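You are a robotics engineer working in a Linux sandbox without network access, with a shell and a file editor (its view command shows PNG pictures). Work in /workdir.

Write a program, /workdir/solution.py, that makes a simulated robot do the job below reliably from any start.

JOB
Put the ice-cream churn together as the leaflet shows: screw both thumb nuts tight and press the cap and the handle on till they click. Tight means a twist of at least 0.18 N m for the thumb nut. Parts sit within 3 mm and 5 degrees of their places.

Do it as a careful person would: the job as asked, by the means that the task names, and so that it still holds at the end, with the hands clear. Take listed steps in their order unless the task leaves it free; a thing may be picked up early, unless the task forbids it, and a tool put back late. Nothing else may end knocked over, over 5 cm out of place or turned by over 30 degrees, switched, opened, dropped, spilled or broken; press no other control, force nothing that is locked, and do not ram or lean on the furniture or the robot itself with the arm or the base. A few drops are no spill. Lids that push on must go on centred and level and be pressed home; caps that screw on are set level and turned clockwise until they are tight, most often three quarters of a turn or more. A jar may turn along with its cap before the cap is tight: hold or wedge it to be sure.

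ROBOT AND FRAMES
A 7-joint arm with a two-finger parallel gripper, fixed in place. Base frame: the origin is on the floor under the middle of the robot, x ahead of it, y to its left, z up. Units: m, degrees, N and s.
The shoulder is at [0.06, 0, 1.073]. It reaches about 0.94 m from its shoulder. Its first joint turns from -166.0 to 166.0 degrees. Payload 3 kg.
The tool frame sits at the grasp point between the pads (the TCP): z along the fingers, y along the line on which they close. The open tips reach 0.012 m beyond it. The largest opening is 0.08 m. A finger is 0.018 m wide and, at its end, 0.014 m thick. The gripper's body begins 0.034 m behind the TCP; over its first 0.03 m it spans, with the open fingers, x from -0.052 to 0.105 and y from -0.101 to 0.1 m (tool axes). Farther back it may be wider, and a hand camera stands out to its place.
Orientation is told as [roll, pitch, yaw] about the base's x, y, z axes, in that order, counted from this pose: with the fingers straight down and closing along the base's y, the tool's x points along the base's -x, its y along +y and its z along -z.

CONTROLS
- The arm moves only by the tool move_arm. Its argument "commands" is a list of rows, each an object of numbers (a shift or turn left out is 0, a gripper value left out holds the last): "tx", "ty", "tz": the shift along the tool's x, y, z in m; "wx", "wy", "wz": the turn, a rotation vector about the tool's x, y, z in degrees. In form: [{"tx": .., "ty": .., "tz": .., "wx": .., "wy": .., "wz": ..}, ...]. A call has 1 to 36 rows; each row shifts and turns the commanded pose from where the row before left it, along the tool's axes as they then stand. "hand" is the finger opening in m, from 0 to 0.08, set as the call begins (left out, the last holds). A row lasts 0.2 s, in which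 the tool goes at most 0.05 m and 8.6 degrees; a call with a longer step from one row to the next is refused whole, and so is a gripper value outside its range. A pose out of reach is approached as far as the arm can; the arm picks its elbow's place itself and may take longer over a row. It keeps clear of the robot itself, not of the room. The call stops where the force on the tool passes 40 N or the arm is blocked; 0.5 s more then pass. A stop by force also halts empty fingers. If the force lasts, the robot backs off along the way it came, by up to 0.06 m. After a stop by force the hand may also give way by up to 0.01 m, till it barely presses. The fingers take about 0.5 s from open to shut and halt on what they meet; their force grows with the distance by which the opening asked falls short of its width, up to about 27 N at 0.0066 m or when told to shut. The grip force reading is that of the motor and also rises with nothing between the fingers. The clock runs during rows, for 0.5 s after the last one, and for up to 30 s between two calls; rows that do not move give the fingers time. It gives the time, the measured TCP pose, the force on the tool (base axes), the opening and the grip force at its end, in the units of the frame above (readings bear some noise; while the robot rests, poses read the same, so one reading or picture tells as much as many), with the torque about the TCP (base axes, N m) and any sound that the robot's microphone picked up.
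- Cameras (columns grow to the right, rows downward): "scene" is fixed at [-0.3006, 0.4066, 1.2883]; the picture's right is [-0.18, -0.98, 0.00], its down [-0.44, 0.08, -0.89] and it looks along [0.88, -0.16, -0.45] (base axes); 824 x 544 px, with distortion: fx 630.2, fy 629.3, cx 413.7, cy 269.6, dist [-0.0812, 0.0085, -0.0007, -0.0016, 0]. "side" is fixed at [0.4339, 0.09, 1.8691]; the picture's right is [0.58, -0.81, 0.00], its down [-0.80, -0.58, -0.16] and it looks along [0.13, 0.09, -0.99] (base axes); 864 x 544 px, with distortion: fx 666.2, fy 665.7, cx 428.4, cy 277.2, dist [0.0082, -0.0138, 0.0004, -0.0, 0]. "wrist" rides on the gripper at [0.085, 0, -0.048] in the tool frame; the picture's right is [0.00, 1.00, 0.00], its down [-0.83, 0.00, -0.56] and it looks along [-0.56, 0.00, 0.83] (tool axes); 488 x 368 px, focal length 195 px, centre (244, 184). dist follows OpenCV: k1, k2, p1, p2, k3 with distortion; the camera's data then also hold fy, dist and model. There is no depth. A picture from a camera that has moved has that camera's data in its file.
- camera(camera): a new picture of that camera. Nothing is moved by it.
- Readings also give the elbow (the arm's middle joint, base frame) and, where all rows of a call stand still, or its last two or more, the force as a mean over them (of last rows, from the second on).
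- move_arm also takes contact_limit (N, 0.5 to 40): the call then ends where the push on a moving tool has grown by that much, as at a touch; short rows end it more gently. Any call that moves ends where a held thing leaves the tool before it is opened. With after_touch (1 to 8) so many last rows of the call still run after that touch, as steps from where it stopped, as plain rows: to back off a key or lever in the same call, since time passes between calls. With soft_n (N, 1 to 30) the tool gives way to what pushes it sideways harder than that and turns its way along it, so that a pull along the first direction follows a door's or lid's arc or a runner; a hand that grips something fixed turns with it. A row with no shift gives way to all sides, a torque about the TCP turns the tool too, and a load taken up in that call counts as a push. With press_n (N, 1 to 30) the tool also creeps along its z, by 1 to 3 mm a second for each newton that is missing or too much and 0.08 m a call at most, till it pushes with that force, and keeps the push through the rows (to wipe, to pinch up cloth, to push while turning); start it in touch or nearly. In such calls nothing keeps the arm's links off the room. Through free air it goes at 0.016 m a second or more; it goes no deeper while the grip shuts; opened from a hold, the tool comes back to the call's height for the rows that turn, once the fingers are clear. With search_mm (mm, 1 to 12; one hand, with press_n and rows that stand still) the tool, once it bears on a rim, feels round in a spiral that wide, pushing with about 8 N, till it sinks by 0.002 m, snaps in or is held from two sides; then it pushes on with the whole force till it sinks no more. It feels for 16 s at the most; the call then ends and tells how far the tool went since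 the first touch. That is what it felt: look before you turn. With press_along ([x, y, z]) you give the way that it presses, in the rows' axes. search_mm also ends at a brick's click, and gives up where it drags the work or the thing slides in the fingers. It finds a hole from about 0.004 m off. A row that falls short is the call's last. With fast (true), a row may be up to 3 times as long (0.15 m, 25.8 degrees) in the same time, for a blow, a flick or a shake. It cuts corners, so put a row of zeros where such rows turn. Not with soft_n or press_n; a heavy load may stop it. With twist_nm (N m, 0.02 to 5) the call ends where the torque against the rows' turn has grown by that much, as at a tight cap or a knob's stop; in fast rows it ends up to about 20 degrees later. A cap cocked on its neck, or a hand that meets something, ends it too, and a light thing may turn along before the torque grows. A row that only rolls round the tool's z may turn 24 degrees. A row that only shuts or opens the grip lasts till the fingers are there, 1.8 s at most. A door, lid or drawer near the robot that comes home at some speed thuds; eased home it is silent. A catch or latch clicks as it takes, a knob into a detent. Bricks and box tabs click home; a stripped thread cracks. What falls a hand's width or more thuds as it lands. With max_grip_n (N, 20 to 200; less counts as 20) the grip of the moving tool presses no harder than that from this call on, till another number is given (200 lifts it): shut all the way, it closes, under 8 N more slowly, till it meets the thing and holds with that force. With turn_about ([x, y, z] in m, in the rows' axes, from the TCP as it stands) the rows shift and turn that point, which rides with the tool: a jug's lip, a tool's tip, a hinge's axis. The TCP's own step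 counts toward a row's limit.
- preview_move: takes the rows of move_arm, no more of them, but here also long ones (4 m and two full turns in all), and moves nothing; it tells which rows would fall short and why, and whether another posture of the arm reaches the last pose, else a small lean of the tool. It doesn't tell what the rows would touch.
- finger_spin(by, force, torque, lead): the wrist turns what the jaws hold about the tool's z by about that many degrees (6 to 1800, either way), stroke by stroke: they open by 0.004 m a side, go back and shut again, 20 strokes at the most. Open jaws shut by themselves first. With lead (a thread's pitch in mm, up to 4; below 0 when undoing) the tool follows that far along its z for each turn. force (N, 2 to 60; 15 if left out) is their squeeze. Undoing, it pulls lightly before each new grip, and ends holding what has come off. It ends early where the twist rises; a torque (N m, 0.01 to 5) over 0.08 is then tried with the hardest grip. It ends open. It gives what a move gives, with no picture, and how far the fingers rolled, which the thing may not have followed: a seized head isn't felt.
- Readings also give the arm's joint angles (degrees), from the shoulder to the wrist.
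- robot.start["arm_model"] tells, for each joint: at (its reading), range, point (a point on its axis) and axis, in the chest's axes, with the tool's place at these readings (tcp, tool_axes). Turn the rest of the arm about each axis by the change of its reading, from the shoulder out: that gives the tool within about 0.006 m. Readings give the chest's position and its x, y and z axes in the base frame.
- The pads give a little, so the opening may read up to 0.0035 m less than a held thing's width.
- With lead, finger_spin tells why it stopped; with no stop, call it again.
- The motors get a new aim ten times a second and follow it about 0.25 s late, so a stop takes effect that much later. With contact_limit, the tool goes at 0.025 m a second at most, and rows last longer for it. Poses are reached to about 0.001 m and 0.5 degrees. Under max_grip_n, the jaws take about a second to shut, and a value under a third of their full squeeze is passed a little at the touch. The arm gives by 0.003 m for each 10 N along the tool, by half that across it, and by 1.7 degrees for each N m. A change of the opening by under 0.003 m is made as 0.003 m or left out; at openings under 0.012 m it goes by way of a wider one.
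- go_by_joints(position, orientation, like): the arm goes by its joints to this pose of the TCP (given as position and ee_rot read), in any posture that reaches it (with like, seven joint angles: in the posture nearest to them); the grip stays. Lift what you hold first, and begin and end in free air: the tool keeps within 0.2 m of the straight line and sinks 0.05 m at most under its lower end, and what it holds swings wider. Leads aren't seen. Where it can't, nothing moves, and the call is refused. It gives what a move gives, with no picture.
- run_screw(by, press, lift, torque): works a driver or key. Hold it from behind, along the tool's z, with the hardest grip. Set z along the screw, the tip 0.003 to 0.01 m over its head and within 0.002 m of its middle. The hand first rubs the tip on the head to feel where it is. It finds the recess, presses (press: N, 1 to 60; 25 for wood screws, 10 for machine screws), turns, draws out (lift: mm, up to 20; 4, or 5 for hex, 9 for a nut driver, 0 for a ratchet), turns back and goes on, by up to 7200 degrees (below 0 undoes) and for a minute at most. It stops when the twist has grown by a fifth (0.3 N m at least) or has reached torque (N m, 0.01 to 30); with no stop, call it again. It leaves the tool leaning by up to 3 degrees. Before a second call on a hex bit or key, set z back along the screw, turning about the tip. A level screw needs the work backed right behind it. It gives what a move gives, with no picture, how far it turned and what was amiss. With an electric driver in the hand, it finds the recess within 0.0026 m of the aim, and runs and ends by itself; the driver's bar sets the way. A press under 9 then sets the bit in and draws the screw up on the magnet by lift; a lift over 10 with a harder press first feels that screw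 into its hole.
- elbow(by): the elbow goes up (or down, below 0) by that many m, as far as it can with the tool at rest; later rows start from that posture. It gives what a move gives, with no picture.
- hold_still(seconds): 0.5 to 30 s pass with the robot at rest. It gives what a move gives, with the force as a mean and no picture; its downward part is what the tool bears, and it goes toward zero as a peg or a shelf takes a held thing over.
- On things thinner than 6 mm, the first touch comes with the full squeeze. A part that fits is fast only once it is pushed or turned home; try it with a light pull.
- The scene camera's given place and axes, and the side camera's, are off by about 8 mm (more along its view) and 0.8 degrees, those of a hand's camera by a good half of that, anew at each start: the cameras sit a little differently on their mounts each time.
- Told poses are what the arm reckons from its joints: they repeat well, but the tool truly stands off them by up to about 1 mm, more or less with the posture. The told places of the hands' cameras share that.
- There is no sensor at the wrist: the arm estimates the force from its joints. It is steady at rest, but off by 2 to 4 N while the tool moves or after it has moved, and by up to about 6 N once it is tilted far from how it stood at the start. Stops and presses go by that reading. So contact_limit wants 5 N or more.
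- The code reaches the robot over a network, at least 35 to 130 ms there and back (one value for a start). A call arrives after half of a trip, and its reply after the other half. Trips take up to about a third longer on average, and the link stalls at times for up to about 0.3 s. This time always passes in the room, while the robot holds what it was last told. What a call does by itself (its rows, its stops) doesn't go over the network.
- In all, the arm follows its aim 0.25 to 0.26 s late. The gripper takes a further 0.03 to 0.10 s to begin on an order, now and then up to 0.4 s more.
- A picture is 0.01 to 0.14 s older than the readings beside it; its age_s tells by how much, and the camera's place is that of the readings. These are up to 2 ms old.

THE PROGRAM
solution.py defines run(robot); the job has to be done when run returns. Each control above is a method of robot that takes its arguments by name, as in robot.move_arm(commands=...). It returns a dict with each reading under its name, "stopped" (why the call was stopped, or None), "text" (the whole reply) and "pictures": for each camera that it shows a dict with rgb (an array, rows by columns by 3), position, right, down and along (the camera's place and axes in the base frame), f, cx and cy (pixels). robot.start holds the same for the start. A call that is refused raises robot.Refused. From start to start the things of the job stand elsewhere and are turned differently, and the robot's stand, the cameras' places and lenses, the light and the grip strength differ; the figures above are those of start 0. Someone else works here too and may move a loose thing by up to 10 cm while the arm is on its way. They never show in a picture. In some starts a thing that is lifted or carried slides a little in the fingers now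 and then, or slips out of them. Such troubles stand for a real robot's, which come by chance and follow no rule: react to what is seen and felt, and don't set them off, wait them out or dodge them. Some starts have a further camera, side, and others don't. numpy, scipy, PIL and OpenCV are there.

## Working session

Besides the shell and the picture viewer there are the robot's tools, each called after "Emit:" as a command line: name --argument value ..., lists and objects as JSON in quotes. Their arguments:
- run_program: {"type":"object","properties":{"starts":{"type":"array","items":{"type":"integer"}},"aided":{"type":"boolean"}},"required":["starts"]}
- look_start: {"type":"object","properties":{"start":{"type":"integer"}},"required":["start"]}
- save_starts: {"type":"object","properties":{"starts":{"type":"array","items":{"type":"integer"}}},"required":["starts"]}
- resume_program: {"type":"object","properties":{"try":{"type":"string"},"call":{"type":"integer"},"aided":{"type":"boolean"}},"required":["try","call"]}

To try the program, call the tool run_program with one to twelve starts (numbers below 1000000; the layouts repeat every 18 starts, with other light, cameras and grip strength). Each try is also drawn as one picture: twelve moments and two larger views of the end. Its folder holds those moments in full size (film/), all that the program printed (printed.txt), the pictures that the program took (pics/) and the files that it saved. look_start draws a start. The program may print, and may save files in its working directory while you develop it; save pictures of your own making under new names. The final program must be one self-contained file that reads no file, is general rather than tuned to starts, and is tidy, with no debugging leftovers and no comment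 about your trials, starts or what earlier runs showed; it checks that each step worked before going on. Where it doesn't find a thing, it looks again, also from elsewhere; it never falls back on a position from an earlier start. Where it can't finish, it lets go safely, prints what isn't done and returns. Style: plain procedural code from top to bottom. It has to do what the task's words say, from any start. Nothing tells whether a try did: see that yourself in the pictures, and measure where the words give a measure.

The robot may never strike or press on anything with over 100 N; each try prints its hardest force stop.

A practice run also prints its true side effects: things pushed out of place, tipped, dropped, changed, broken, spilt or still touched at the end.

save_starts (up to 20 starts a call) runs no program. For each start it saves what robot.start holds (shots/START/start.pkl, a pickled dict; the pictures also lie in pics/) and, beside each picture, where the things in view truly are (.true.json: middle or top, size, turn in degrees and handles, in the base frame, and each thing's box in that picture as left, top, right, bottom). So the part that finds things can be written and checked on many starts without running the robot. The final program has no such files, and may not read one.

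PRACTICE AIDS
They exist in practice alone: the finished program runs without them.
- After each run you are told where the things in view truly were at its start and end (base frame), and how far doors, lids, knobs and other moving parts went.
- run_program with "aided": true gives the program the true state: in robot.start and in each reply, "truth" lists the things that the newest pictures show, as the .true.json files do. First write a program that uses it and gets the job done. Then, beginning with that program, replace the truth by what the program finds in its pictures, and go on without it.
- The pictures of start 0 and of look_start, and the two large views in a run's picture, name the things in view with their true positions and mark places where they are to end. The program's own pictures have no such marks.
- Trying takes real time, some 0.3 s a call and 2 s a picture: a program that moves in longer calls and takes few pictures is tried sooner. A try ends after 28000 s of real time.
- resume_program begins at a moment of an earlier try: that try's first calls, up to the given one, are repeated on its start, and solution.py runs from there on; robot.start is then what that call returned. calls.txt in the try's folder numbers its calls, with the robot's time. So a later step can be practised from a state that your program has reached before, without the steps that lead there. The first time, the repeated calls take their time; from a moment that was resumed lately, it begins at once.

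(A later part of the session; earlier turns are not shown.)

```bash
cd /workdir; cat src/g_find.py
```

```text
# ---------------------------------------------------------------- searching the bench

CELL = 3 * MM
MISSED = {}

# kind: log of red/green, blue/green and brightness against the room's, and how much each varies
COLOURS = {
    "tub": ((0.3, -0.3, -0.4), (0.08, 0.12, 0.5)),
    "can": ((-0.02, 0.03, -0.4), (0.08, 0.1, 0.7)),
    "dasher": ((-0.02, 0.02, 0), (0.1, 0.12, 0.7)),
    "lid": ((0.02, -0.12, 0.3), (0.05, 0.06, 0.3)),
    "bridge": ((-0.57, -0.26, -0.3), (0.18, 0.13, 0.6)),
    "nut": ((0.23, -0.85, -0.3), (0.12, 0.3, 0.5)),
    "bush": ((-0.02, 0.03, 0.5), (0.06, 0.07, 0.3)),
    "crank": ((1.0, -0.09, -1.0), (0.3, 0.13, 0.7)),
    "cap": ((0.18, -1.3, 0.2), (0.1, 0.35, 0.4)),
    "handle": ((0.19, -0.32, 0), (0.07, 0.12, 0.35)),
    "wide board": ((-0.1, 0.1, -0.3), (0.06, 0.06, 0.4)),
    "narrow board": ((-0.1, 0.1, -0.3), (0.06, 0.06, 0.4)),
}

# kind: the tilts that it may rest at, and the step and the range of the headings tried, in degrees
STANCES = {
    "tub": ((0,), 4, 90), "bench": ((0,), 1, 24), "leaflet": ((-36,), 3, 45),
    "wide board": ((0,), 3, 45), "narrow board": ((0,), 3, 45),
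    "can": ((0, 90), 30, 180), "lid": ((0, 12, 160, 180), 90, 180),
    "dasher": ((0, 89, -89), 10, 90), "bridge": ((0, 90), 6, 90),
    "crank": ((0, 35, -35, 90, -90, 180), 15, 180), "handle": ((0, 65, 86, 105, 180), 30, 180),
    "nut": ((0, 25, 50, 90, 130, 155, 180), 45, 180),
    "bush": ((0, 30, 60, 90, 120, 150, 180), 45, 180),
    "cap": ((0, 30, 60, 90, 120, 150, 180), 45, 180),
}
FLAT_ON_TABLE = ("tub", "leaflet", "bench", *BOARDS)


def likeness(kind, tint):
    """From 0 to 1, how well the tints go with the kind's colour."""
    usual, spread = np.float32(COLOURS.get(kind, ((0, 0, 0), (np.inf,) * 3)))
    return np.exp(-0.5 * (((tint - ROOM["tint"] - usual) / spread) ** 2 @ np.ones(3, np.float32)))


def edge_pixels(view, mask):
    """Pixels on edges, the direction of the edge and its clearness."""
    smooth = cv2.GaussianBlur(view["lab"], (0, 0), 0.7)
    slope = (cv2.Sobel(smooth, cv2.CV_32F, 1, 0) + 1j * cv2.Sobel(smooth, cv2.CV_32F, 0, 1)) / 8
    slope = np.sqrt((slope ** 2).sum(2))
    dx, dy = np.int16(slope.real * 50), np.int16(slope.imag * 50)
    edges = cv2.Canny(dx, dy, 70, 110, L2gradient=True)
    rows, columns = np.nonzero((edges > 0) & mask)
    slope = slope[rows, columns]
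    return np.c_[columns, rows], unit(np.c_[-slope.imag, slope.real]), abs(slope) / (abs(slope) + 3)


def covered(view, names):
    """The pixels within the outlines of the named things."""
    mask = np.zeros(view["free"].shape, np.uint8)
    for name in names:
        points = cloud_of(name)
        points = points[(points - view["T"][:3, 3]) @ view["T"][:3, 2] > 0.02]
        if len(points):
            outline = cv2.convexHull(np.int32(project(view, points)))
            cv2.fillConvexPoly(mask, outline, 1)
            cv2.polylines(mask, [outline], True, 1, 7 if name == "leaflet" else 1)
    return mask > 0


def open_pixels(view, sought):
    """The pixels that look down on the bench and show none of the things found so far."""
    size = view["free"].shape
    pixels = np.argwhere(np.ones((size[0] // 4, size[1] // 4)))[:, ::-1] * 4
    steep = np.uint8(rays(view, pixels)[:, 2] < -0.45).reshape(size[0] // 4, -1)
    taken = covered(view, set(WORLD) - {sought, *BOARDS, *HELD})
    return (cv2.resize(steep, size[::-1]) > 0) & view["free"] & ~taken


def chart(views, frame, half_size, sought):
    """Maps of what the views show at a height over the table: edges, and a kind's colour."""
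    corner = frame @ pose(p=[-half_size[0], -half_size[1], 0])
    size = tuple(int(2 * half / CELL) for half in half_size)
    masks = [open_pixels(view, sought) for view in views]
    edges = [edge_pixels(view, mask) for view, mask in zip(views, masks)]
    likes = [likeness(kind_of(sought), view["tints"]) * mask for view, mask in zip(views, masks)]

    def cell_to_pixel(view, height):
        f, (cx, cy) = view["f"], view["centre"]
        lens = np.array([[f, 0, cx], [0, f, cy], [0, 0, 1]])
        T = inv(view["T"]) @ shifted(corner, height * UP)
        return lens @ T[:3, [0, 1, 3]] * [CELL, CELL, 1]

    def laid_flat(images, height):
        return sum(cv2.warpPerspective(np.float32(image), cell_to_pixel(view, height), size,
                                       flags=cv2.INTER_LINEAR | cv2.WARP_INVERSE_MAP)
                   for view, image in zip(views, images))

    @cache
    def edge_map(height):
        """Level edges as two parts of their doubled direction, and upright edges."""
        level, upright = np.zeros(size[::-1], complex), np.zeros(size[::-1])
        for view, (pixels, along, clear) in zip(views, edges):
            to_cell = inv(cell_to_pixel(view, height)).T
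            ends = [np.c_[p, np.ones(len(p))] @ to_cell for p in (pixels, pixels + along)]
            a, b = (end[:, :2] / end[:, 2:] for end in ends)
            ok = (a >= 0).all(1) & (a < np.array(size) - 1).all(1)
            cells, way = tuple(np.int32(a[ok] + 0.5).T[::-1]), (b - a)[ok] @ [1, 1j]
            outward = unit(a[ok] - apply(inv(corner), view["T"][:3, 3])[:2] / CELL) @ [1, 1j]
            np.add.at(level, cells, clear[ok] * way ** 2 / abs(way))
            np.add.at(upright, cells, clear[ok] * ((way / outward) ** 2 / abs(way)).real)
        field = 3 * cv2.GaussianBlur(np.dstack([level.real, level.imag, upright]), (0, 0), 1.2)
        return cv2.split(np.float32(field / (laid_flat(masks, height)[..., None] + [0.5, 0.5, 6])))

    @cache
    def colour_map(height):
        return laid_flat(likes, height) / (laid_flat(masks, height) + 0.5)

    return dict(corner=corner, edge_map=edge_map, colour_map=colour_map, views=views)


def resting(kind, R, spot=(0, 0, 0)):
    """The pose of a part turned by R that rests with its middle over the spot."""
    part = SHAPES[kind]
    return pose(R, spot - (R @ part["middle"]) * [1, 1, 0] - UP * (part["cloud"] @ R[2]).min())


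def add_shifted(total, image, shift, weight):
    """total[cell] += weight * image[cell + shift]"""
    dx, dy = np.int32(np.round(shift[:2] / CELL))
    rows, columns = total.shape
    if abs(dx) < columns and abs(dy) < rows:
        piece = image[max(0, dy):rows - max(0, -dy), max(0, dx):columns - max(0, -dx)]
        target = total[max(0, -dy):rows - max(0, dy), max(0, -dx):columns - max(0, dx)]
        target += np.float32(weight) * piece


def match_map(maps, kind, T, lift):
    """For each cell, how well the part would fit there when turned as T."""
    if kind == "dasher" and T[2, 2] > 0.9:
        return np.mean([maps["edge_map"](step * 0.008)[2] for step in range(6, 23, 2)], 0)
    part, eye = SHAPES[kind], apply(T, SHAPES[kind]["middle"]) + [0.01, 0.02, 1]
    points, directions = contour(part["solids"], apply(inv(T), eye), part["size"] / 14)
    points, ways = apply(T, points), directions @ T[:3, :3].T
    ok = (abs(ways[:, 2]) < 0.9) & ~hidden(kind, T, points, eye)
    total = np.zeros_like(maps["edge_map"](0)[0])
    for point, way in zip(points[ok], unit(ways[ok, :2]) @ [1, 1j]):
        real, imaginary, _ = maps["edge_map"](round((point[2] + lift) / 0.008) * 0.008)
        add_shifted(total, real, point, (way ** 2).real / ok.sum())
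        add_shifted(total, imaginary, point, (way ** 2).imag / ok.sum())
    if kind not in COLOURS:
        return total
    top = apply(T, surface(part["solids"], part["size"] / 9))
    top = top[~hidden(kind, T, top, eye) & (top[:, 2] > 0.9 * np.median(top[:, 2]))]
    top = top[::len(top) // 30 + 1]
    colour = np.zeros_like(total)
    for point in top:
        likes = maps["colour_map"](round(np.median(top[:, 2]) + lift, 2))
        add_shifted(colour, likes, point, 1 / len(top))
    return np.maximum(total + 0.1, 0) * colour


def candidates(maps, kind, turns, count, allowed):
    """The likeliest poses of the kind among the given turns of it, at the allowed spots."""
    size = maps["edge_map"](0)[0].shape
    cells = np.argwhere(np.ones(size))[:, ::-1] * CELL
    spots = apply(maps["corner"], np.c_[cells, np.zeros(len(cells))])
    lifts = (floor_under(spots) - ROOM["table"]) * (kind not in FLAT_ON_TABLE)
    lifts, poses = lifts.reshape(size).round(3), [resting(kind, R) for R in turns]
    matches = np.array([sum(match_map(maps, kind, T, lift) * (lifts == lift)
                            for lift in np.unique(lifts)) for T in poses])
    best, found = matches.max(0) * allowed(spots).reshape(size), []
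    while len(found) < count and best.max() > 0:
        row, column = np.unravel_index(best.argmax(), size)
        T = poses[matches[:, row, column].argmax()]
        found.append(maps["corner"] @ shifted(T, [column * CELL, row * CELL, lifts[row, column]]))
        cv2.circle(best, (int(column), int(row)), 7, -1, -1)
    return found


def stances(kind):
    """Turns that cover the ways in which a thing of this kind may stand, lean or lie."""
    tilts, step, limit = STANCES[kind]
    yaws = ROOM["right"] + np.arange(-limit, limit, step)
    if not SHAPES[kind]["round"]:
        return [about(UP, yaw) @ about(X, tilt) for tilt in tilts for yaw in yaws]
    return [about(UP, yaw) @ about(Y, tilt)
            for tilt in tilts for yaw in (yaws if tilt % 180 else [0])]


def shown(view, kind, T, others):
    """The points of the part's surface that the view shows, and their share of its near side."""
    cloud, eye = SHAPES[kind]["cloud"], view["T"][:3, 3]
    points = apply(T, cloud[::len(cloud) // 150 + 1])
    points = points[~hidden(kind, T, points, eye)]
    ok = in_sight(view, project(view, points))
    for other, where in others:
        ok[ok] = ~hidden(other, where, points[ok], eye)
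    return points[ok], ok.sum() / max(len(ok), 1)


def best_views(views, kind, T, others, count=5):
    """The views that show the part best."""
    middle = apply(T, SHAPES[kind]["middle"])
    worth = [shown(view, kind, T, others)[1] / norm(view["T"][:3, 3] - middle) for view in views]
    return [views[i] for i in np.argsort(worth)[::-1][:count] if worth[i] > 0.3 * max(worth)]


def tints_at(view, points):
    pixels = project(view, points)
    columns, rows = np.int32(pixels[in_sight(view, pixels)] + 0.5).T
    return view["tints"][rows, columns]


def height_over_floor(kind, T):
    cloud = apply(T, SHAPES[kind]["cloud"][::3])
    return (cloud[:, 2] - floor_under(cloud, 4 * MM)).min()


def plausibility(kind, T, views, others):
    """From 0 to 1: it has its colour, its bore is dark, it rests on the floor and is in nothing."""
    likes, bright_bores = [0.0], []
    for view in views:
        tints = tints_at(view, shown(view, kind, T, others)[0])
        likes += list(likeness(kind, tints))
        mouth = tints_at(view, T[None, :3, 3])
        if kind in ("cap", "handle") and len(tints) and len(mouth):
            if angle(view["T"][:3, 3] - T[:3, 3], -T[:3, 2]) < 70:
                bright_bores.append(mouth[0, 2] > np.median(tints[:, 2]) - 0.1)
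    cloud = apply(T, SHAPES[kind]["cloud"][::3])
    sunk = (floor_under(cloud, -4 * MM) - cloud[:, 2]).max() * (kind not in FLAT_ON_TABLE)
    overlap = sum(inside(SHAPES[other]["solids"], apply(inv(where), cloud)).mean()
                  for other, where in others)
    return (np.mean(likes) ** 0.3 * (0.75 if bright_bores and all(bright_bores) else 1)
            * np.interp(sunk / MM, [1.5, 8], [1, 0.5]) * np.interp(overlap, [0.03, 0.2], [1, 0.5])
            * np.interp(height_over_floor(kind, T) / MM, [2, 4], [1, 0.85]))


def best_fit(kind, guesses, views, others, freedom=ANY_WAY):
    """Fit from every guess, going on with the better ones only: (pose, score) of the best."""
    for spans, kept in (((5,), 12), ((4, 2.5), 4), ((2.5, 1.5, 1.5, 1.5), 1)):
        fits = [fit(kind, T, views, spans, freedom, others) for T in guesses]
        fits = [(T, float(score * plausibility(kind, T, views, others))) for T, score in fits]
        fits = sorted(fits, key=lambda f: -f[1])[:kept]
        guesses = [T for T, _ in fits]
    return fits[0]


def post_score(T, views):
    """How green the views are where a tub at T has its posts."""
    spots = apply(T, lattice([-STUD_X, 0, 0.08], [STUD_X, 0, 0.14], 0.01))
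    spots = spots[norm((spots - T[:3, 3])[:, :2], axis=1) > 0.097]
    return sum(likeness("bridge", tints_at(view, spots)).sum() for view in views)


def guesses_at(kind, T, views):
    """The poses that a thing seen roughly at T may have."""
    if kind == "tub":
        T = fit(kind, T, views, (14, 10, 6, 4), SLIDING)[0]
    middle = SHAPES[kind]["middle"]
    spot = apply(T, middle)
    if kind not in FLAT_ON_TABLE and height_over_floor(kind, T) > 0.02:
        turns = stances(kind)
        if not SHAPES[kind]["round"]:
            axis = UP if kind == "dasher" else X
            turns = [T[:3, :3] @ about(axis, roll) for roll in range(0, 360, 30)]
        return [pose(R, spot - R @ middle) for R in turns]
    spot[2] = ROOM["table"] if kind in FLAT_ON_TABLE else floor_under(spot[None])[0]
    guesses = [resting(kind, R, spot) for R in stances(kind)]
    if kind == "tub":
        return sorted(guesses, key=lambda guess: post_score(guess, views))[-6:]
    if SHAPES[kind]["round"] or kind == "dasher":
        return guesses
    return [guess for guess in guesses
            if abs(wrap(heading(guess[:3, 0]) - heading(T[:3, 0]), 180)) < 1.1 * STANCES[kind][1]]


def may_lie_at(name, spots):
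    """Which of the spots are on the bench and not taken by something else."""
    ok = np.ones(len(spots), bool)
    if "bench" in ROOM:
        beyond = abs(apply(inv(ROOM["bench"]), spots)) - SHAPES["bench"]["high"]
        ok = (beyond[:, :2] < 0.01).all(1)
    for other in set(WORLD) - {name, *HELD}:
        if name in BOARDS or other not in BOARDS and name != "bench":
            outline = cv2.convexHull(np.int32(cloud_of(other)[:, :2] / MM))[:, 0] * MM
            sides = np.roll(outline, -1, 0) - outline
            inward = np.c_[-sides[:, 1], sides[:, 0]]
            close = norm((spots - middle_of(other))[:, :2], axis=1) < SHAPES[kind_of(other)]["size"]
            ok[close] &= (spots[close, :2] @ inward.T < (outline * inward).sum(1)).any(1)
    return ok


def unvisited(name, spots):
    """Which of the spots lie away from those where the part was sought closely in vain."""
    return cdist(spots, [(0, 0, 0), *MISSED.get(name, [])]).min(1) > 0.025


def recognise(name, T, views):
    """The (pose, score) of the named thing, seen roughly at T, whichever way it lies."""
    kind, others = kind_of(name), neighbours(name, T)
    views = best_views(views, kind, T, others)
    if not views:
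        return T, 0.0
    freedom = SLIDING if kind in FLAT_ON_TABLE else ANY_WAY
    guesses = guesses_at(kind, T, views) + [T] * (kind != "tub")
    T, score = best_fit(kind, guesses, views, others, freedom)
    if SHAPES[kind]["round"] and (kind != "can" or abs(T[2, 2]) < 0.7):
        ends = np.linspace(0.6, 1.5, 7) * SHAPES[kind]["high"][2]
        flipped = [T @ pose(about(X, 180), end * UP) for end in ends]
        T, score = max((T, score), best_fit(kind, flipped, views, others), key=lambda f: f[1])
    if kind == "bridge":
        slid = [T @ pose(p=shift * MM * X) for shift in range(-56, 57, 8)]
        fits = [fit(kind, guess, views, (4, 2.5, 1.5), ANY_WAY, others, T[:3, 0]) for guess in slid]
        T, score = best_fit(kind, [max(fits, key=lambda f: f[1])[0]], views, others)
    return T, score


def search(name, views, centre, reach, count=5):
    """Look for the named thing in the views, round the centre; gives the best (pose, score)."""
    kind = kind_of(name)
    span = reach + SHAPES[kind]["size"] / 2
    maps = chart(views, pose(p=[*centre[:2], ROOM["table"]]), (span, span), name)
    turns = [R for R in stances(kind) if not 0.1 < abs(R[2, 2]) < 0.99 or kind == "leaflet"]

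    def allowed(spots):
        close = norm((spots - centre)[:, :2], axis=1) < reach
        return close & may_lie_at(name, spots) & unvisited(name, spots + 0.015 * UP)

    groups = [turns[:1], [R for R in turns if R[2, 2] < 0.9]] if kind == "dasher" else [turns]
    finds = [recognise(name, T, views)
             for group in groups for T in candidates(maps, kind, group, count, allowed)]
    if not finds:
        return None, 0.0
    return recognise(name, max(finds, key=lambda find: find[1])[0], views)


def clues(view, name):
    """Two maps of the view: the named part's colour, and the nearness of unexplained edges."""
    things = neighbours(name, WORLD["tub"])
    mask = view["free"] & (covered(view, ["tub"]) | ~covered(view, ["leaflet"]))
    unexplained = np.uint8(mask)
    for kind, T in things + [(board, WORLD[board]) for board in BOARDS]:
        points, directions = seen_edges(kind, T, view, things)
        half = directions * SHAPES[kind]["size"] / 100
        lines = project(view, apply(T, np.stack([points - half, points + half], 1)))
        cv2.polylines(unexplained, np.int32(lines + 0.5), False, 0, 2)
    plain = np.ones_like(unexplained)
    plain[tuple(edge_pixels(view, unexplained > 0)[0].T[::-1])] = 0
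    nearness = np.exp(-cv2.distanceTransform(plain, cv2.DIST_L2, 3) / 2)
    colour = np.sqrt(likeness(kind_of(name), view["tints"])) * mask
    spread = SHAPES[kind_of(name)]["size"] * view["f"] / norm(view["T"][:3, 3] - top_of("tub"))
    return colour * (1 - cv2.blur(colour, (int(2 * spread) + 1,) * 2)), nearness


def search_on_churn(name, views):
    """Look for a part that lies on the churn or leans on it; random poses climb uphill."""
    kind, dice = kind_of(name), np.random.default_rng(len(MISSED.get(name, [])))
    part, maps = SHAPES[kind], [clues(view, name) for view in views]
    creases = contour(part["solids"], X, part["size"] / 40)[0]
    samples = [dice.choice(points, 30) - part["middle"] for points in (part["cloud"], creases)]
    churn = np.vstack([cloud_of(other) for other in ("tub", *FITTED)])
    tree, touch = cKDTree(churn), 0.004 + part["size"] / 12

    def rate(turns, spots):
        clouds = [np.float32(p @ turns.transpose(0, 2, 1) + spots[:, None]) for p in samples]
        colour, edges = (np.mean([sample(images[k], project(view, clouds[k]), cv2.BORDER_CONSTANT)
                                  for view, images in zip(views, maps)], (0, 2)) for k in (0, 1))
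        gaps = tree.query(clouds[0], distance_upper_bound=touch)[0]
        free = (gaps > 3 * MM) & (clouds[0][..., 2] > ROOM["table"])
        return colour * edges * free.mean(1) ** 2 * (gaps.min(1) < touch)

    turns = Rotation.from_quat(dice.normal(size=(30000, 4))).as_matrix()
    spots = dice.choice(churn, len(turns))
    spots -= np.einsum("nij,nj->ni", turns, dice.choice(samples[0], len(turns)))
    best = np.argsort(rate(turns, spots))[-200:]
    turns, spots = turns[best], spots[best]
    for step in np.geomspace(0.01, 0.002, 12):
        jumps = dice.normal(size=(len(spots), 20, 6)) * step * np.linspace(0, 1.5, 20)[:, None]
        spins = Rotation.from_rotvec(jumps[..., 3:].reshape(-1, 3) * 4 / part["size"]).as_matrix()
        turns, spots = spins @ turns.repeat(20, 0), (spots[:, None] + jumps[..., :3]).reshape(-1, 3)
        worth = rate(turns, spots)
        best = worth.reshape(-1, 20).argmax(1) + np.arange(0, len(worth), 20)
        turns, spots, worth = turns[best], spots[best], worth[best]
    finds, worth = [], worth * unvisited(name, spots)
    while len(finds) < 6 and worth.max() > 0:
        R, spot = turns[worth.argmax()], spots[worth.argmax()]
        log("  aloft", float(worth.max()), name=name, T=pose(R, spot - R @ part["middle"]))  #D
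        finds.append(recognise(name, pose(R, spot - R @ part["middle"]), views))
        log("     ->", finds[-1][1], name=name, T=finds[-1][0])  #D
        worth[norm(spots - spot, axis=1) < 0.015] = 0
    return max(finds, key=lambda find: find[1], default=(None, 0.0))
```

```bash
cd /workdir; cat src/h_plan.py
```

```text
# ---------------------------------------------------------------- choosing how to hold a part

# kind: the steepest slant of the fingers to its axis for fitting it, in degrees
STEEPEST = {"can": 40, "dasher": 60, "lid": 60, "bridge": 40, "nut": 50, "bush": 45, "crank": 45,
            "cap": 75, "handle": 75}

# kind: spots to take it by, as x, y, z, the width there (mm) and the axis that the fingers close on
GRIPS = {
    "can": [(0, 46.7, 104, 3, "y")],
    "dasher": [(0, 0, 169.5, 7.8, "y"), (0, 0, 169.5, 7.8, "x")],
    "lid": [(0, 0, 22, 31.8, "y")],
    "bridge": [(x, 0, 7, 37.6, "y") for x in (-20, 20, -35, 35, -50, 50)],
    "nut": [(0, 0, 10.7, 27.6, "y")],
    "bush": [(0, 0, 16, 28, "y")],
    "crank": [(0, 0, 11, 23.6, "y")],
    "cap": [(0, 0, 8, 19.2, "y")],
    "handle": [(0, 0, 35, 26, "y")],
}

# kind: further spots, which only serve to put it down elsewhere
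SPARE_GRIPS = {
    "dasher": [(0, 0, z, 11.8, axis) for z in (110, 140) for axis in "xy"]
              + [(x, 0, 55, 76, "z") for x in (-38, 38)],
    "lid": [(0, 50.7, 3, 3.4, "y"), (42, 0, 10, 4, "z")],
    "bridge": [(x, 0, 6, 37.6, "y") for x in (-20, 20, -75, 75)]
              + [(x, y, 6, 12, "z") for x in (-25, 25, -70, 70) for y in (-12, 12)],
    "crank": [(x, 0, 5, 15.6, "y") for x in (30, 55)] + [(61, 0, 22, 8.6, axis) for axis in "xy"],
    "nut": [(0, 0, 8, 16, "z")],
    "bush": [(0, 0, 10.5, 21, "z")],
}

# kind: turns about its own axes, in degrees, that the shutting fingers may give it
SKEWS = {
    "crank": [(x, 0, 0) for x in (-24, -12, 12, 24)],
    "bridge": [(x, 0, z) for x in (0, -4, 4, -7, 7) for z in (0, -15, 15, -30, 30, -40, 40)],
}
NO_SKEW = [(0, 0, 0)]
CLOSING = {"x": about(UP, 90), "y": np.eye(3), "z": about(X, 90)}
APPROACH = 0.05
CLEAR = 0.03
LEAST_GAP = 1.2 * MM
DEAD_ENDS = {}


def levelled(T):
    """A round part's pose, spun so that its y axis is level."""
    y = np.cross(UP, T[:3, 2]) if angle(T[:3, 2], UP) % 180 > 0.01 else Y
    return pose(np.c_[np.cross(unit(y), T[:3, 2]), unit(y), T[:3, 2]], T[:3, 3])


def spun(T, degrees):
    return T @ pose(about(UP, degrees))


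def grip_options(name, spots, steepest=180, step=15, skews=NO_SKEW):
    """(cost, form of the grip, tool pose to take the part, tool pose in its frame), cheapest first.

    Round parts are tried from a side every step degrees.
    A grip with a skew meets the part's faces at an angle and turns the part as it shuts.
    """
    kind, options = kind_of(name), []
    sides, rolls = [WORLD[name]], (0, 180)
    if SHAPES[kind]["round"]:
        sides = [spun(levelled(WORLD[name]), spin) for spin in range(0, 360, step)]
    slants, tree = range(-steepest, steepest + 1, 5), cKDTree(obstacles(name))

    @cache
    def rise_by(spot, skew):
        """How far the skew lifts the part, or None where it swings it into something."""
        at, before = np.array(spot[:3]) * MM, cloud_of(name)
        for share in (0.3, 0.6, 1):
            twist = pose(turn(share * np.radians(skew)), at) @ pose(p=-at)
            after = cloud_of(name, WORLD[name] @ twist)
            if (tree.query(after)[0] < 3 * MM + 0.1 * norm(after - before, axis=1)).any():
                return None
        return max(before[:, 2].min() - after[:, 2].min(), 0)

    for T, spot, roll, skew, slant in product(sides, spots, rolls, skews, slants):
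        if roll and SHAPES[kind]["round"] and spot[:2] == (0, 0):
            continue
        rise = rise_by(spot, skew) if any(skew) else 0
        if rise is None:
            continue
        axes, twist = CLOSING[spot[4]] @ hand_axes(roll, slant), turn(np.radians(skew))
        R = T[:3, :3] @ twist @ axes
        sideways, lean = abs(angle(R[:, 1], UP) - 90), angle(R[:, 2], -UP)
        if sideways > 25 or lean > 56:
            continue
        at = np.array(spot[:3]) * MM
        lever = norm((T[:3, :3] @ (at - SHAPES[kind]["middle"]))[:2]) / MM
        cost = (angle(axes[:, 2], -UP) / 15 + (lean / 40) ** 2 + sideways / 15 + lever / 40
                + norm(skew) / 8)
        base = shifted(T @ pose(twist, at), rise * UP)
        for dx, dz in product(range(-6, 7, 3), range(0, 10, 3)):
            hold = pose(axes, axes @ [-dx * MM, 0, -dz * MM])
            options.append((cost + (dx ** 2 + (dz - 3) ** 2) / 40, (spot, roll, slant, dx, dz),
                            base @ hold, shifted(hold, at)))
    return sorted(options, key=lambda option: option[0])


def opening_cost(tool, width, points, with_part):
    """The widest opening with which the hand gets in and out at the tool pose: (cost, opening)."""
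    if hand_gap(tool, width, points, FINGER_BOXES) < LEAST_GAP:
        return None
    way = between(tool, back(tool, APPROACH), 0.015)
    for cost, play in ((0, 16), (0.4, 10), (1.5, 6), (1.5, 28), (1.5, 42)):
        opening = min(width + play * MM, 0.08)
        gap = hand_gap(tool, opening, points)
        if gap > LEAST_GAP and all(hand_gap(T, opening, with_part) > LEAST_GAP for T in way):
            return cost + max(0, 3 - gap / MM) / 3, opening
    return None


def effort_rater(points):
    """A function that gives the arm's effort at a tool pose; like poses share an easy answer."""
    known = {}

    def effort(tool):
        key = (*tool[:3, :2].round(2).flat, *(tool[:3, 3] / 0.02).round(),
               np.clip(reach_left(tool) // (2 * MM), -1, 6))
        if key not in known:
            joints = posture(tool)
            known[key] = joints, arm_effort(joints, points)
        joints, shared = known[key]
        return shared if joints is None or shared < 0.3 else arm_effort(solve(tool, joints), points)

    return effort


def hold_rater(name, where, rise):
    """A function that rates a tool pose for taking or leaving the part there: (cost, opening)."""
    effort, points = effort_rater(obstacles(name)), near(obstacles(name), where[:3, 3], 0.33)
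    with_part = np.vstack([points, cloud_of(name, where)])

    def rate(tool, width):
        if reach_left(tool) < 0 or angle(tool[:3, 2], -UP) > 80:
            return np.inf, None
        room, top = opening_cost(tool, width, points, with_part), shifted(tool, rise * UP)
        if not room or effort(tool) == np.inf:
            return np.inf, None
        if any(hand_gap(T, width, points) < LEAST_GAP for T in between(tool, top, 0.02)):
            return np.inf, None
        tight = max(0, 1 - hand_gap(tool, room[1], points, FINGER_BOXES) / 0.01)
        return room[0] + 2 * tight + max(map(effort, (tool, top, back(tool, APPROACH)))), room[1]

    return rate


def plan_move(name, options, lift, choices, rise):
    """How to take the part and leave it at a pose of the first of the choices that allows it.

    It is lifted straight up by lift, and lowered from rise over the goal. Gives None if none does.
    """
    rate_taking, plan, least = hold_rater(name, WORLD[name], lift), None, np.inf
    taking = cache(lambda index, width: rate_taking(options[index][2], width))
    for goals in choices:
        rate_leaving, leaving, patience = hold_rater(name, goals[0], rise), {}, 60
        for index, (cost, form, take, grip) in enumerate(options):
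            if cost + 0.3 >= least or patience == 0:
                break
            if form in leaving and cost + min(rating[0] for rating in leaving[form]) >= least:
                continue
            width = form[0][3] * MM
            take_cost, opening = taking(index, width)
            patience -= plan is not None
            if cost + take_cost >= least:
                continue
            if form not in leaving:
                leaving[form] = [rate_leaving(goal @ grip, width) for goal in goals]
            for goal, (leave_cost, release) in zip(goals, leaving[form]):
                rolling = abs(roll_for(goal @ grip) - roll_for(take)) / 360
                if cost + take_cost + leave_cost + rolling < least:
                    least = cost + take_cost + leave_cost + rolling
                    plan = dict(take=take, opening=opening, width=width, grip=inv(grip), lift=lift,
                                goal=goal, rise=rise, release=release)
                    plan["cost"] = least  #D
        if plan:
            break
    return plan


def free_spot(name):
    """A spot with room all round it, off the boards' edges and within easy reach."""
    inner = SHAPES["bench"]["high"] - (0.06 + SHAPES[kind_of(name)]["size"] / 2) * (X + Y)
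    spots = apply(ROOM["bench"], lattice(-inner, inner, 0.02))
    spots[:, 2] = floor_under(spots)
    room = cdist(spots, obstacles(name, *BOARDS)[::5]).min(1)
    edge = cdist(spots, np.vstack([cloud_of(board)[::3] for board in BOARDS])).min(1)
    reach = norm((spots - ARM["point"][0])[:, :2], axis=1)
    worth = np.minimum(room, 0.17) + 1.5 * np.minimum(edge, 0.06) - 0.3 * abs(reach - 0.53)
    return spots[np.argmax(worth - 0.1 * norm(spots - ROOM["middle"], axis=1))]


def dasher_stand():
    return WORLD["narrow board"] @ pose(p=SHAPES["narrow board"]["foot"])


def dead_end(name, T):
    """Whether the part has lain like this before, and could not be fitted from there."""
    part = SHAPES[kind_of(name)]
    axes = [2] if part["round"] or abs(T[2, 2]) > 0.9 and name == "dasher" else [0, 2]
    return any(norm(apply(T - old, part["middle"])) < 0.02
               and all(angle(T[:3, k], old[:3, k]) < 25 for k in axes)
               for old in DEAD_ENDS.get(name, []))


def open_places(name):
    """Choices of poses in the open for the part: upright, or else on its side for a second turn."""
    kind, spot, points = kind_of(name), free_spot(name), obstacles(name)
    yaws, turns = range(0, 360, 45), [about(Y, tilt) for tilt in (0, 8, -8, 16, -16)]
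    if kind == "dasher":
        turns = [about(X, tilt) for tilt in (89, -89)]
    elif kind == "bridge":
        turns = [about(X, tilt) for tilt in (0, 180, 65, -65)]
    elif kind == "lid":
        turns += [about(Y, tilt) for tilt in (40, -40, 70, -70)]
    elif kind == "crank":
        turns += [about(Y, -90), about(X, 90), about(X, -90), about(X, 180)]
    elif angle(WORLD[name][:3, 2], UP) > 45:
        turns += [about(Y, tilt) for tilt in (90, -90, 100, -100, 110, -110)]
    choices = [[resting(kind, about(UP, yaw) @ R, spot) for yaw in yaws] for R in turns]
    choices = [[T for T in goals if part_gap(name, shifted(T, 4 * MM * UP), points) > 3 * MM]
               for goals in choices]
    if kind == "dasher":
        choices.insert(0, [spun(dasher_stand(), yaw) for yaw in yaws])
    choices = [[T for T in goals if not dead_end(name, T)] for goals in choices]
    return [goals for goals in choices if goals]


def plan_restanding(name, lift):
    """How to put the part down in the open, or None."""
    kind, choices = kind_of(name), open_places(name)
    options = grip_options(name, GRIPS[kind] + SPARE_GRIPS.get(kind, []))
    plan = plan_move(name, options, lift, choices, CLEAR)
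    if not plan:
        options = grip_options(name, GRIPS[kind], 180, 5, SKEWS.get(kind, NO_SKEW))
        plan = plan_move(name, options, lift, choices, CLEAR)
    return plan


def plan_setting_down(name):
    """(goal, rise, opening) for leaving the part in the open as it sits in the hand, or None."""
    for goals in open_places(name):
        rate = hold_rater(name, goals[0], CLEAR)
        ratings = [rate(goal @ inv(HELD[name]), NOW["width"]) for goal in goals]
        best = np.argmin([cost for cost, _ in ratings])
        if ratings[best][1]:
            return goals[best], CLEAR, ratings[best][1]
    return None


def crowding(name, spots):
    """How hard the part would be to take at each spot, for things near it and an awkward reach."""
    gaps = [cdist(spots, cloud_of(other)[::3]).min(1) + 0.1 * (kind_of(other) in SMALL)
            for other in set(WORLD) - {name, *BOARDS}]
    gaps += [(spots - spot) @ outward for spot, outward in ROOM["walls"]]
    reach = norm((spots - ARM["point"][0])[:, :2], axis=1)
    return (np.maximum(0.15 - np.array(gaps), 0).sum(0)
            + 2 * np.maximum(abs(reach - 0.53) - 0.2, 0))


def top_spots(name):
    """Spots on the part that have nothing higher beside them."""
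    cloud, spots = cloud_of(name), []
    highest = np.where(cdist(cloud[:, :2], cloud[:, :2]) < 0.012, cloud[:, 2], 0).max(1)
    tops = cloud[cloud[:, 2] > highest - 1.5 * MM]
    while len(tops):
        close = norm(tops - tops[0], axis=1) < 0.02
        spots.append(tops[close].mean(0))
        tops = tops[~close]
    return spots


def touches(spot):
    """(cost, opening, tool pose) of the ways to hold a fingertip just over the spot."""
    hands = (0, 0, 0), (0, 15, 10), (0, -15, -10), (0.08, 0, 46), (0.08, 0, -46)
    leans, yaws = (0, 15, -15, 30, -30, 45), range(0, 360, 15)
    for (opening, roll, y), lean, yaw in product(hands, leans, yaws):
        tip = pose(p=np.array([-9 * np.sign(lean), y, 12]) * MM)
        tool = pose(hand_axes(yaw, lean) @ about(X, roll), spot + 4 * MM * UP) @ inv(tip)
        yield (abs(lean) + 2 * abs(roll)) / 3000 + opening / 5, opening, tool


def plan_drag(name):
    """(opening, tool pose from, to) for dragging the part clear under a fingertip, or None."""
    cloud, middle, points = cloud_of(name), middle_of(name), obstacles(name)
    tree, steps = cKDTree(points), np.vstack([circle(r, 0, 36) for r in (0.03, 0.06, 0.09)])
    least, effort = min(tree.query(cloud)[0].min() - MM, 3 * MM), effort_rater(points)
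    gains = crowding(name, middle[None]) - crowding(name, middle + steps)
    useful = (gains > 5 * MM) & may_lie_at(name, middle + steps + 0.04 * unit(steps))
    useful &= [tree.query(np.linspace(cloud, cloud + step, 12))[0].min() > least for step in steps]
    points, options = near(points, middle, 0.45), []
    with_part = np.vstack([points, cloud])

    def free(tool, opening):
        return hand_gap(shifted(tool, -5 * MM * UP), opening, points) > LEAST_GAP

    for spot in top_spots(name) if useful.any() else ():
        ahead, aside = unit(steps) @ (spot - middle), np.cross(spot - middle, unit(steps))[:, 2]
        costs = 0.3 * (abs(aside) + np.maximum(-ahead, 0)) - gains
        for cost, opening, tool in touches(spot):
            way = between(tool, back(tool, APPROACH), 0.025)
            if free(tool, opening) and all(hand_gap(T, opening, with_part) > 0.5 * MM for T in way):
                options += [(cost + more, opening, tool, step)
                            for more, step in zip(costs[useful], steps[useful])]
    options.sort(key=lambda option: option[0])
    for most, (_, opening, start, step) in product((3, 5), options):
        end = shifted(start, step)
        easy = effort(start) < most and effort(end) < most
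        if easy and all(free(T, opening) for T in between(end, start)):
            return opening, start, end
    return None


def upright_hand(point, width, name, yaws=range(0, 360, 15)):
    """The easiest pose with the fingers straight down at the point, on the named part."""
    points, options = obstacles(name), []
    for yaw in yaws:
        tool = pose(hand_axes(yaw), point)
        joints = posture(tool)
        effort = arm_effort(joints, points)
        if effort < np.inf and hand_gap(tool, width, points) > LEAST_GAP:
            options.append((effort + abs(joints[6] - ARM["range"][6].mean()) / 100, yaw))
    if not options:
        raise Trouble("the hand can't get at the %s" % name)
    return pose(hand_axes(min(options)[1]), point)
```

```bash
cd /workdir; cat src/i_look.py
```

```text
# ---------------------------------------------------------------- finding and measuring the things

HIGH = 1.15
LOOSE = ("can", "lid", "bridge", "crank", "handle", "cap", "nut 1", "nut 2", "bush")
FITTED = []
FOUND = 0.24
SURE = 0.4

# where the hand looks from, in the tub's frame: x, y, z, yaw from straight ahead and lean
BENCH_SPOTS = ((0.3, -0.12, 0.31, 0, 5), (0.24, -0.02, 0.31, -90, 5), (0, -0.12, 0.33, 0, 10),
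               (-0.3, -0.12, 0.31, 0, 5), (-0.24, -0.02, 0.31, 90, 5))
TUB_SPOTS = ((-0.09, -0.06, 0.27, -55, -22), (0, -0.02, 0.29, -90, 0), (0.07, 0, 0.27, -60, 25),
             (0, -0.02, 0.29, -45, 0), (0, -0.02, 0.29, 0, 0), (0.09, -0.06, 0.27, 55, -22),
             (0, -0.02, 0.29, 45, 0), (-0.07, 0, 0.27, 60, 25), (0, -0.02, 0.29, 90, 0),
             (0, -0.02, 0.29, 160, 0))
SPARE_SPOTS = ((0.35, -0.05, 0.27, 60, 0), (0.2, -0.16, 0.27, -40, 0), (0.17, 0.02, 0.29, 30, 0),
               (-0.17, 0.02, 0.29, -30, 0), (-0.15, -0.16, 0.27, 40, 0),
               (-0.35, -0.05, 0.27, -60, 0))


def glance(robot, T):
    """A list with the view from a high pose; empty where the arm can't get there."""
    joints = posture(T)
    return [snap(robot)] if joints is not None and by_joints(robot, T, joints) else []


def glances(robot, spots):
    """Views from the spots, which lie higher than anything near them."""
    tub, views = WORLD["tub"], []
    go(robot, shifted(NOW["tool"], UP * max(tub[2, 3] + 0.29 - NOW["tool"][2, 3], 0)))
    for x, y, z, yaw, lean in spots:
        axes = hand_axes(heading(tub[:3, 1]) + yaw, lean)
        views += glance(robot, pose(axes, apply(tub, [x, y, z])))
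    return views


def usual_tint(views):
    return np.median([np.median(view["tints"][view["free"]], 0) for view in views], 0)


def spot_tub(robot):
    """Find the tub roughly, starting where the scene camera points."""
    scene, shoulder = robot.start["pictures"]["scene"], ARM["point"][0] * [1, 1, 0]
    eye, along = np.array(scene["position"]), np.array(scene["along"])
    aim = eye + along * (ROOM["table"] - eye[2]) / along[2]
    go(robot, shifted(NOW["tool"], UP * (HIGH - NOW["tool"][2, 3])))
    for aside in (0, 25, -25, 50, -50):
        yaw = bearing(aim) + aside
        ahead = about(UP, yaw) @ X
        views = glance(robot, pose(hand_axes(yaw), shoulder + 0.4 * ahead + HIGH * UP))
        if views:
            ROOM.update(right=yaw - 90, tint=usual_tint(views))
            T, score = search("tub", views, shoulder + 0.6 * ahead, 0.4, 3)
            log("first look", score, T)  #D
            if score > 0.15:
                ROOM["right"] = bearing(T[:3, 3]) - 90
                return recognise("tub", T, views)[0]
    raise Trouble("the tub was not found")


def calibrate(robot):
    """Measure the camera's mount and the tub; gives the views of the whole bench."""
    for _ in range(3):
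        WORLD["tub"] = spot_tub(robot)
        wide, close = glances(robot, BENCH_SPOTS), glances(robot, TUB_SPOTS)
        views = wide + close
        ROOM["tint"] = usual_tint(views)
        matches = mount_from_features(views, matched_features(views))
        views = [mounted(view) for view in views]
        T = fit("tub", recognise("tub", WORLD["tub"], close)[0], close, freedom=UPRIGHT)[0]
        T, score = fit("tub", mount_from_tub(close, T), close, (1.5,), UPRIGHT)
        log("calibrated", matches, score, T, MOUNT["error"][:3, 3], name="tub", T=T)  #D
        if matches > 100 and score > 0.3:
            WORLD["tub"] = T
            ROOM.update(table=T[2, 3], middle=T[:3, 3], right=heading(T[:3, 0]), sharpness=score)
            return [mounted(view) for view in views]
        del WORLD["tub"]
    raise Trouble("the tub could not be measured")


def survey(robot):
    """Find the bench and everything on it."""
    views, spare = calibrate(robot), list(SPARE_SPOTS)

    def find(name, ahead, reach, count, least):
        centre = apply(WORLD["tub"], ahead * Y)
        T, score = search(name, views, centre, reach, count)
        if score < least and spare:
            views.extend(glances(robot, spare))
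            spare.clear()
            T, score = search(name, views, centre, reach, count)
        if T is None:
            raise Trouble("the %s was not found" % name)
        log("survey", score, name=name, T=T)  #D
        return T

    ROOM["bench"] = bench = find("bench", 0, 0.25, 2, 0.05)
    half = SHAPES["bench"]["high"]
    ROOM["walls"] = [(apply(bench, half * side), -bench[:3, :3] @ side) for side in (X, Y)]
    WORLD["leaflet"] = find("leaflet", 0.3, 0.15, 2, 0.05)
    for name in BOARDS:
        WORLD[name] = find(name, 0, 0.45, 2, 0.1)
    T = dasher_stand()
    guesses, best = [spun(T, yaw) for yaw in range(-90, 90, 10)], best_views(views, "dasher", T, [])
    WORLD["dasher"] = best_fit("dasher", guesses, best, [], SLIDING)[0]
    for name in LOOSE:
        WORLD[name] = find(name, 0, 0.6, 3 if SHAPES[kind_of(name)]["size"] > 0.08 else 6, FOUND)


def close_views(robot, name, count, views=()):
    """The given views and that many more of the named thing, each from a new side."""
    views = list(views)
    for _ in range(count):
        distance = 0.04 + 0.45 * SHAPES[kind_of(name)]["size"]
        views.append(look_at(robot, middle_of(name), distance, views, name))
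    return views


def find_again(robot, name):
    """Search the whole bench, and the churn's top, for a part that is not where it was."""
    views = glances(robot, BENCH_SPOTS + TUB_SPOTS)
    follow_tub(robot, views[-len(TUB_SPOTS)::2])
    finds = [search(name, views, WORLD["tub"][:3, 3], 0.6, 6)]
    if finds[0][1] < SURE:
        finds.append(search_on_churn(name, views))
    if max(score for _, score in finds) < FOUND:
        finds.append(search(name, views + glances(robot, SPARE_SPOTS), WORLD["tub"][:3, 3], 0.6, 6))
    T, score = max(finds, key=lambda find: find[1])
    log("find again", score, [round(f[1], 2) for f in finds], name=name, T=T)  #D
    if score < 0.6 * FOUND:
        MISSED.pop(name, None)
        raise Trouble("the %s was not found" % name)
    return T


def move_churn(T):
    """Set the tub's pose, and move what is in it along."""
    change = T @ inv(WORLD["tub"])
    for name in [name for name in WORLD if name not in HELD and in_churn(name)] + ["tub"]:
        WORLD[name] = change @ WORLD[name]


def in_churn(name):
    x, y, z = apply(inv(WORLD["tub"]), middle_of(name))
    raised = z > max(0.04, SHAPES[kind_of(name)]["middle"][2] + 0.012)
    return name != "tub" and np.hypot(x, y) < 0.115 and raised


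def fit_tub(views, spans=(6, 4, 2.5, 1.5, 1.5)):
    others = [(kind_of(name), WORLD[name]) for name in WORLD if name not in HELD and in_churn(name)]
    others += [(kind_of(name), NOW["tool"] @ grip) for name, grip in HELD.items()]
    return fit("tub", WORLD["tub"], views, spans, SLIDING, others)


def follow_tub(robot, views):
    """Bring the tub's pose up to date; tells whether it still stood where the views looked."""
    T, score = fit_tub(views)
    log("tub", score, name="tub", T=T)  #D
    if score > 0.6 * ROOM["sharpness"]:
        move_churn(T)
        return True
    views = glances(robot, TUB_SPOTS[::2])
    rest = {name: WORLD.pop(name) for name in list(WORLD) if name not in HELD and in_churn(name)}
    T, score = search("tub", views, WORLD["tub"][:3, 3], 0.15, 2)
    WORLD.update(rest)
    log("tub again", score, name="tub", T=T)  #D
    if score < 0.1:
        raise Trouble("the tub was not found again")
    move_churn(T)
    return False


def fit_in_churn(name, views):
    """The (pose, score) of a part that was put into the churn."""
    kind, T, freedom = kind_of(name), WORLD[name], ANY_WAY
    if kind == "dasher":
        arm = SHAPES[kind]["middle"]
        freedom = np.array([[*np.cross(axis, arm), *axis] for axis in np.eye(3)] + [ANY_WAY[2]])
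    guesses, others = [shifted(T, z * MM * UP) for z in (0, 4, 8, -4, -8)], neighbours(name, T)
    fits = [fit(kind, guess, views, (4, 2.5, 1.5, 1.5), freedom, others) for guess in guesses]
    return max(fits, key=lambda f: f[1])


def locate(name, views):
    """The (pose, score) of the part in close views; a middling fit is checked by a search."""
    aloft = in_churn(name)
    seated = aloft and norm((WORLD[name] - seat_of(name))[:2, 3]) < 6 * MM
    T, score = fit_in_churn(name, views) if seated else recognise(name, WORLD[name], views)
    log("measured", score, name=name, T=T)  #D
    if score > (FOUND if seated and name == "dasher" else SURE):
        return T, score
    other = search_on_churn(name, views) if aloft else search(name, views, middle_of(name), 0.14)
    log("searched", other[1], name=name, T=other[0])  #D
    return other if other[1] > max(score, FOUND) + 0.04 else (T, score)


def measure(robot, name):
    """Look closely at the named part, wherever it has got to, and set its pose."""
    for _ in range(5):
        if name not in WORLD:
            WORLD[name] = find_again(robot, name)
        aim = middle_of(name)
        views = close_views(robot, name, 3)
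        if (name == "tub" or in_churn(name)) and not follow_tub(robot, views):
            continue
        if name == "tub":
            return
        WORLD[name], score = locate(name, views)
        if score < FOUND:
            MISSED.setdefault(name, []).append(aim)
            del WORLD[name]
        elif norm(middle_of(name) - aim) < 0.02:
            return
    raise Trouble("the %s could not be measured" % name)
```

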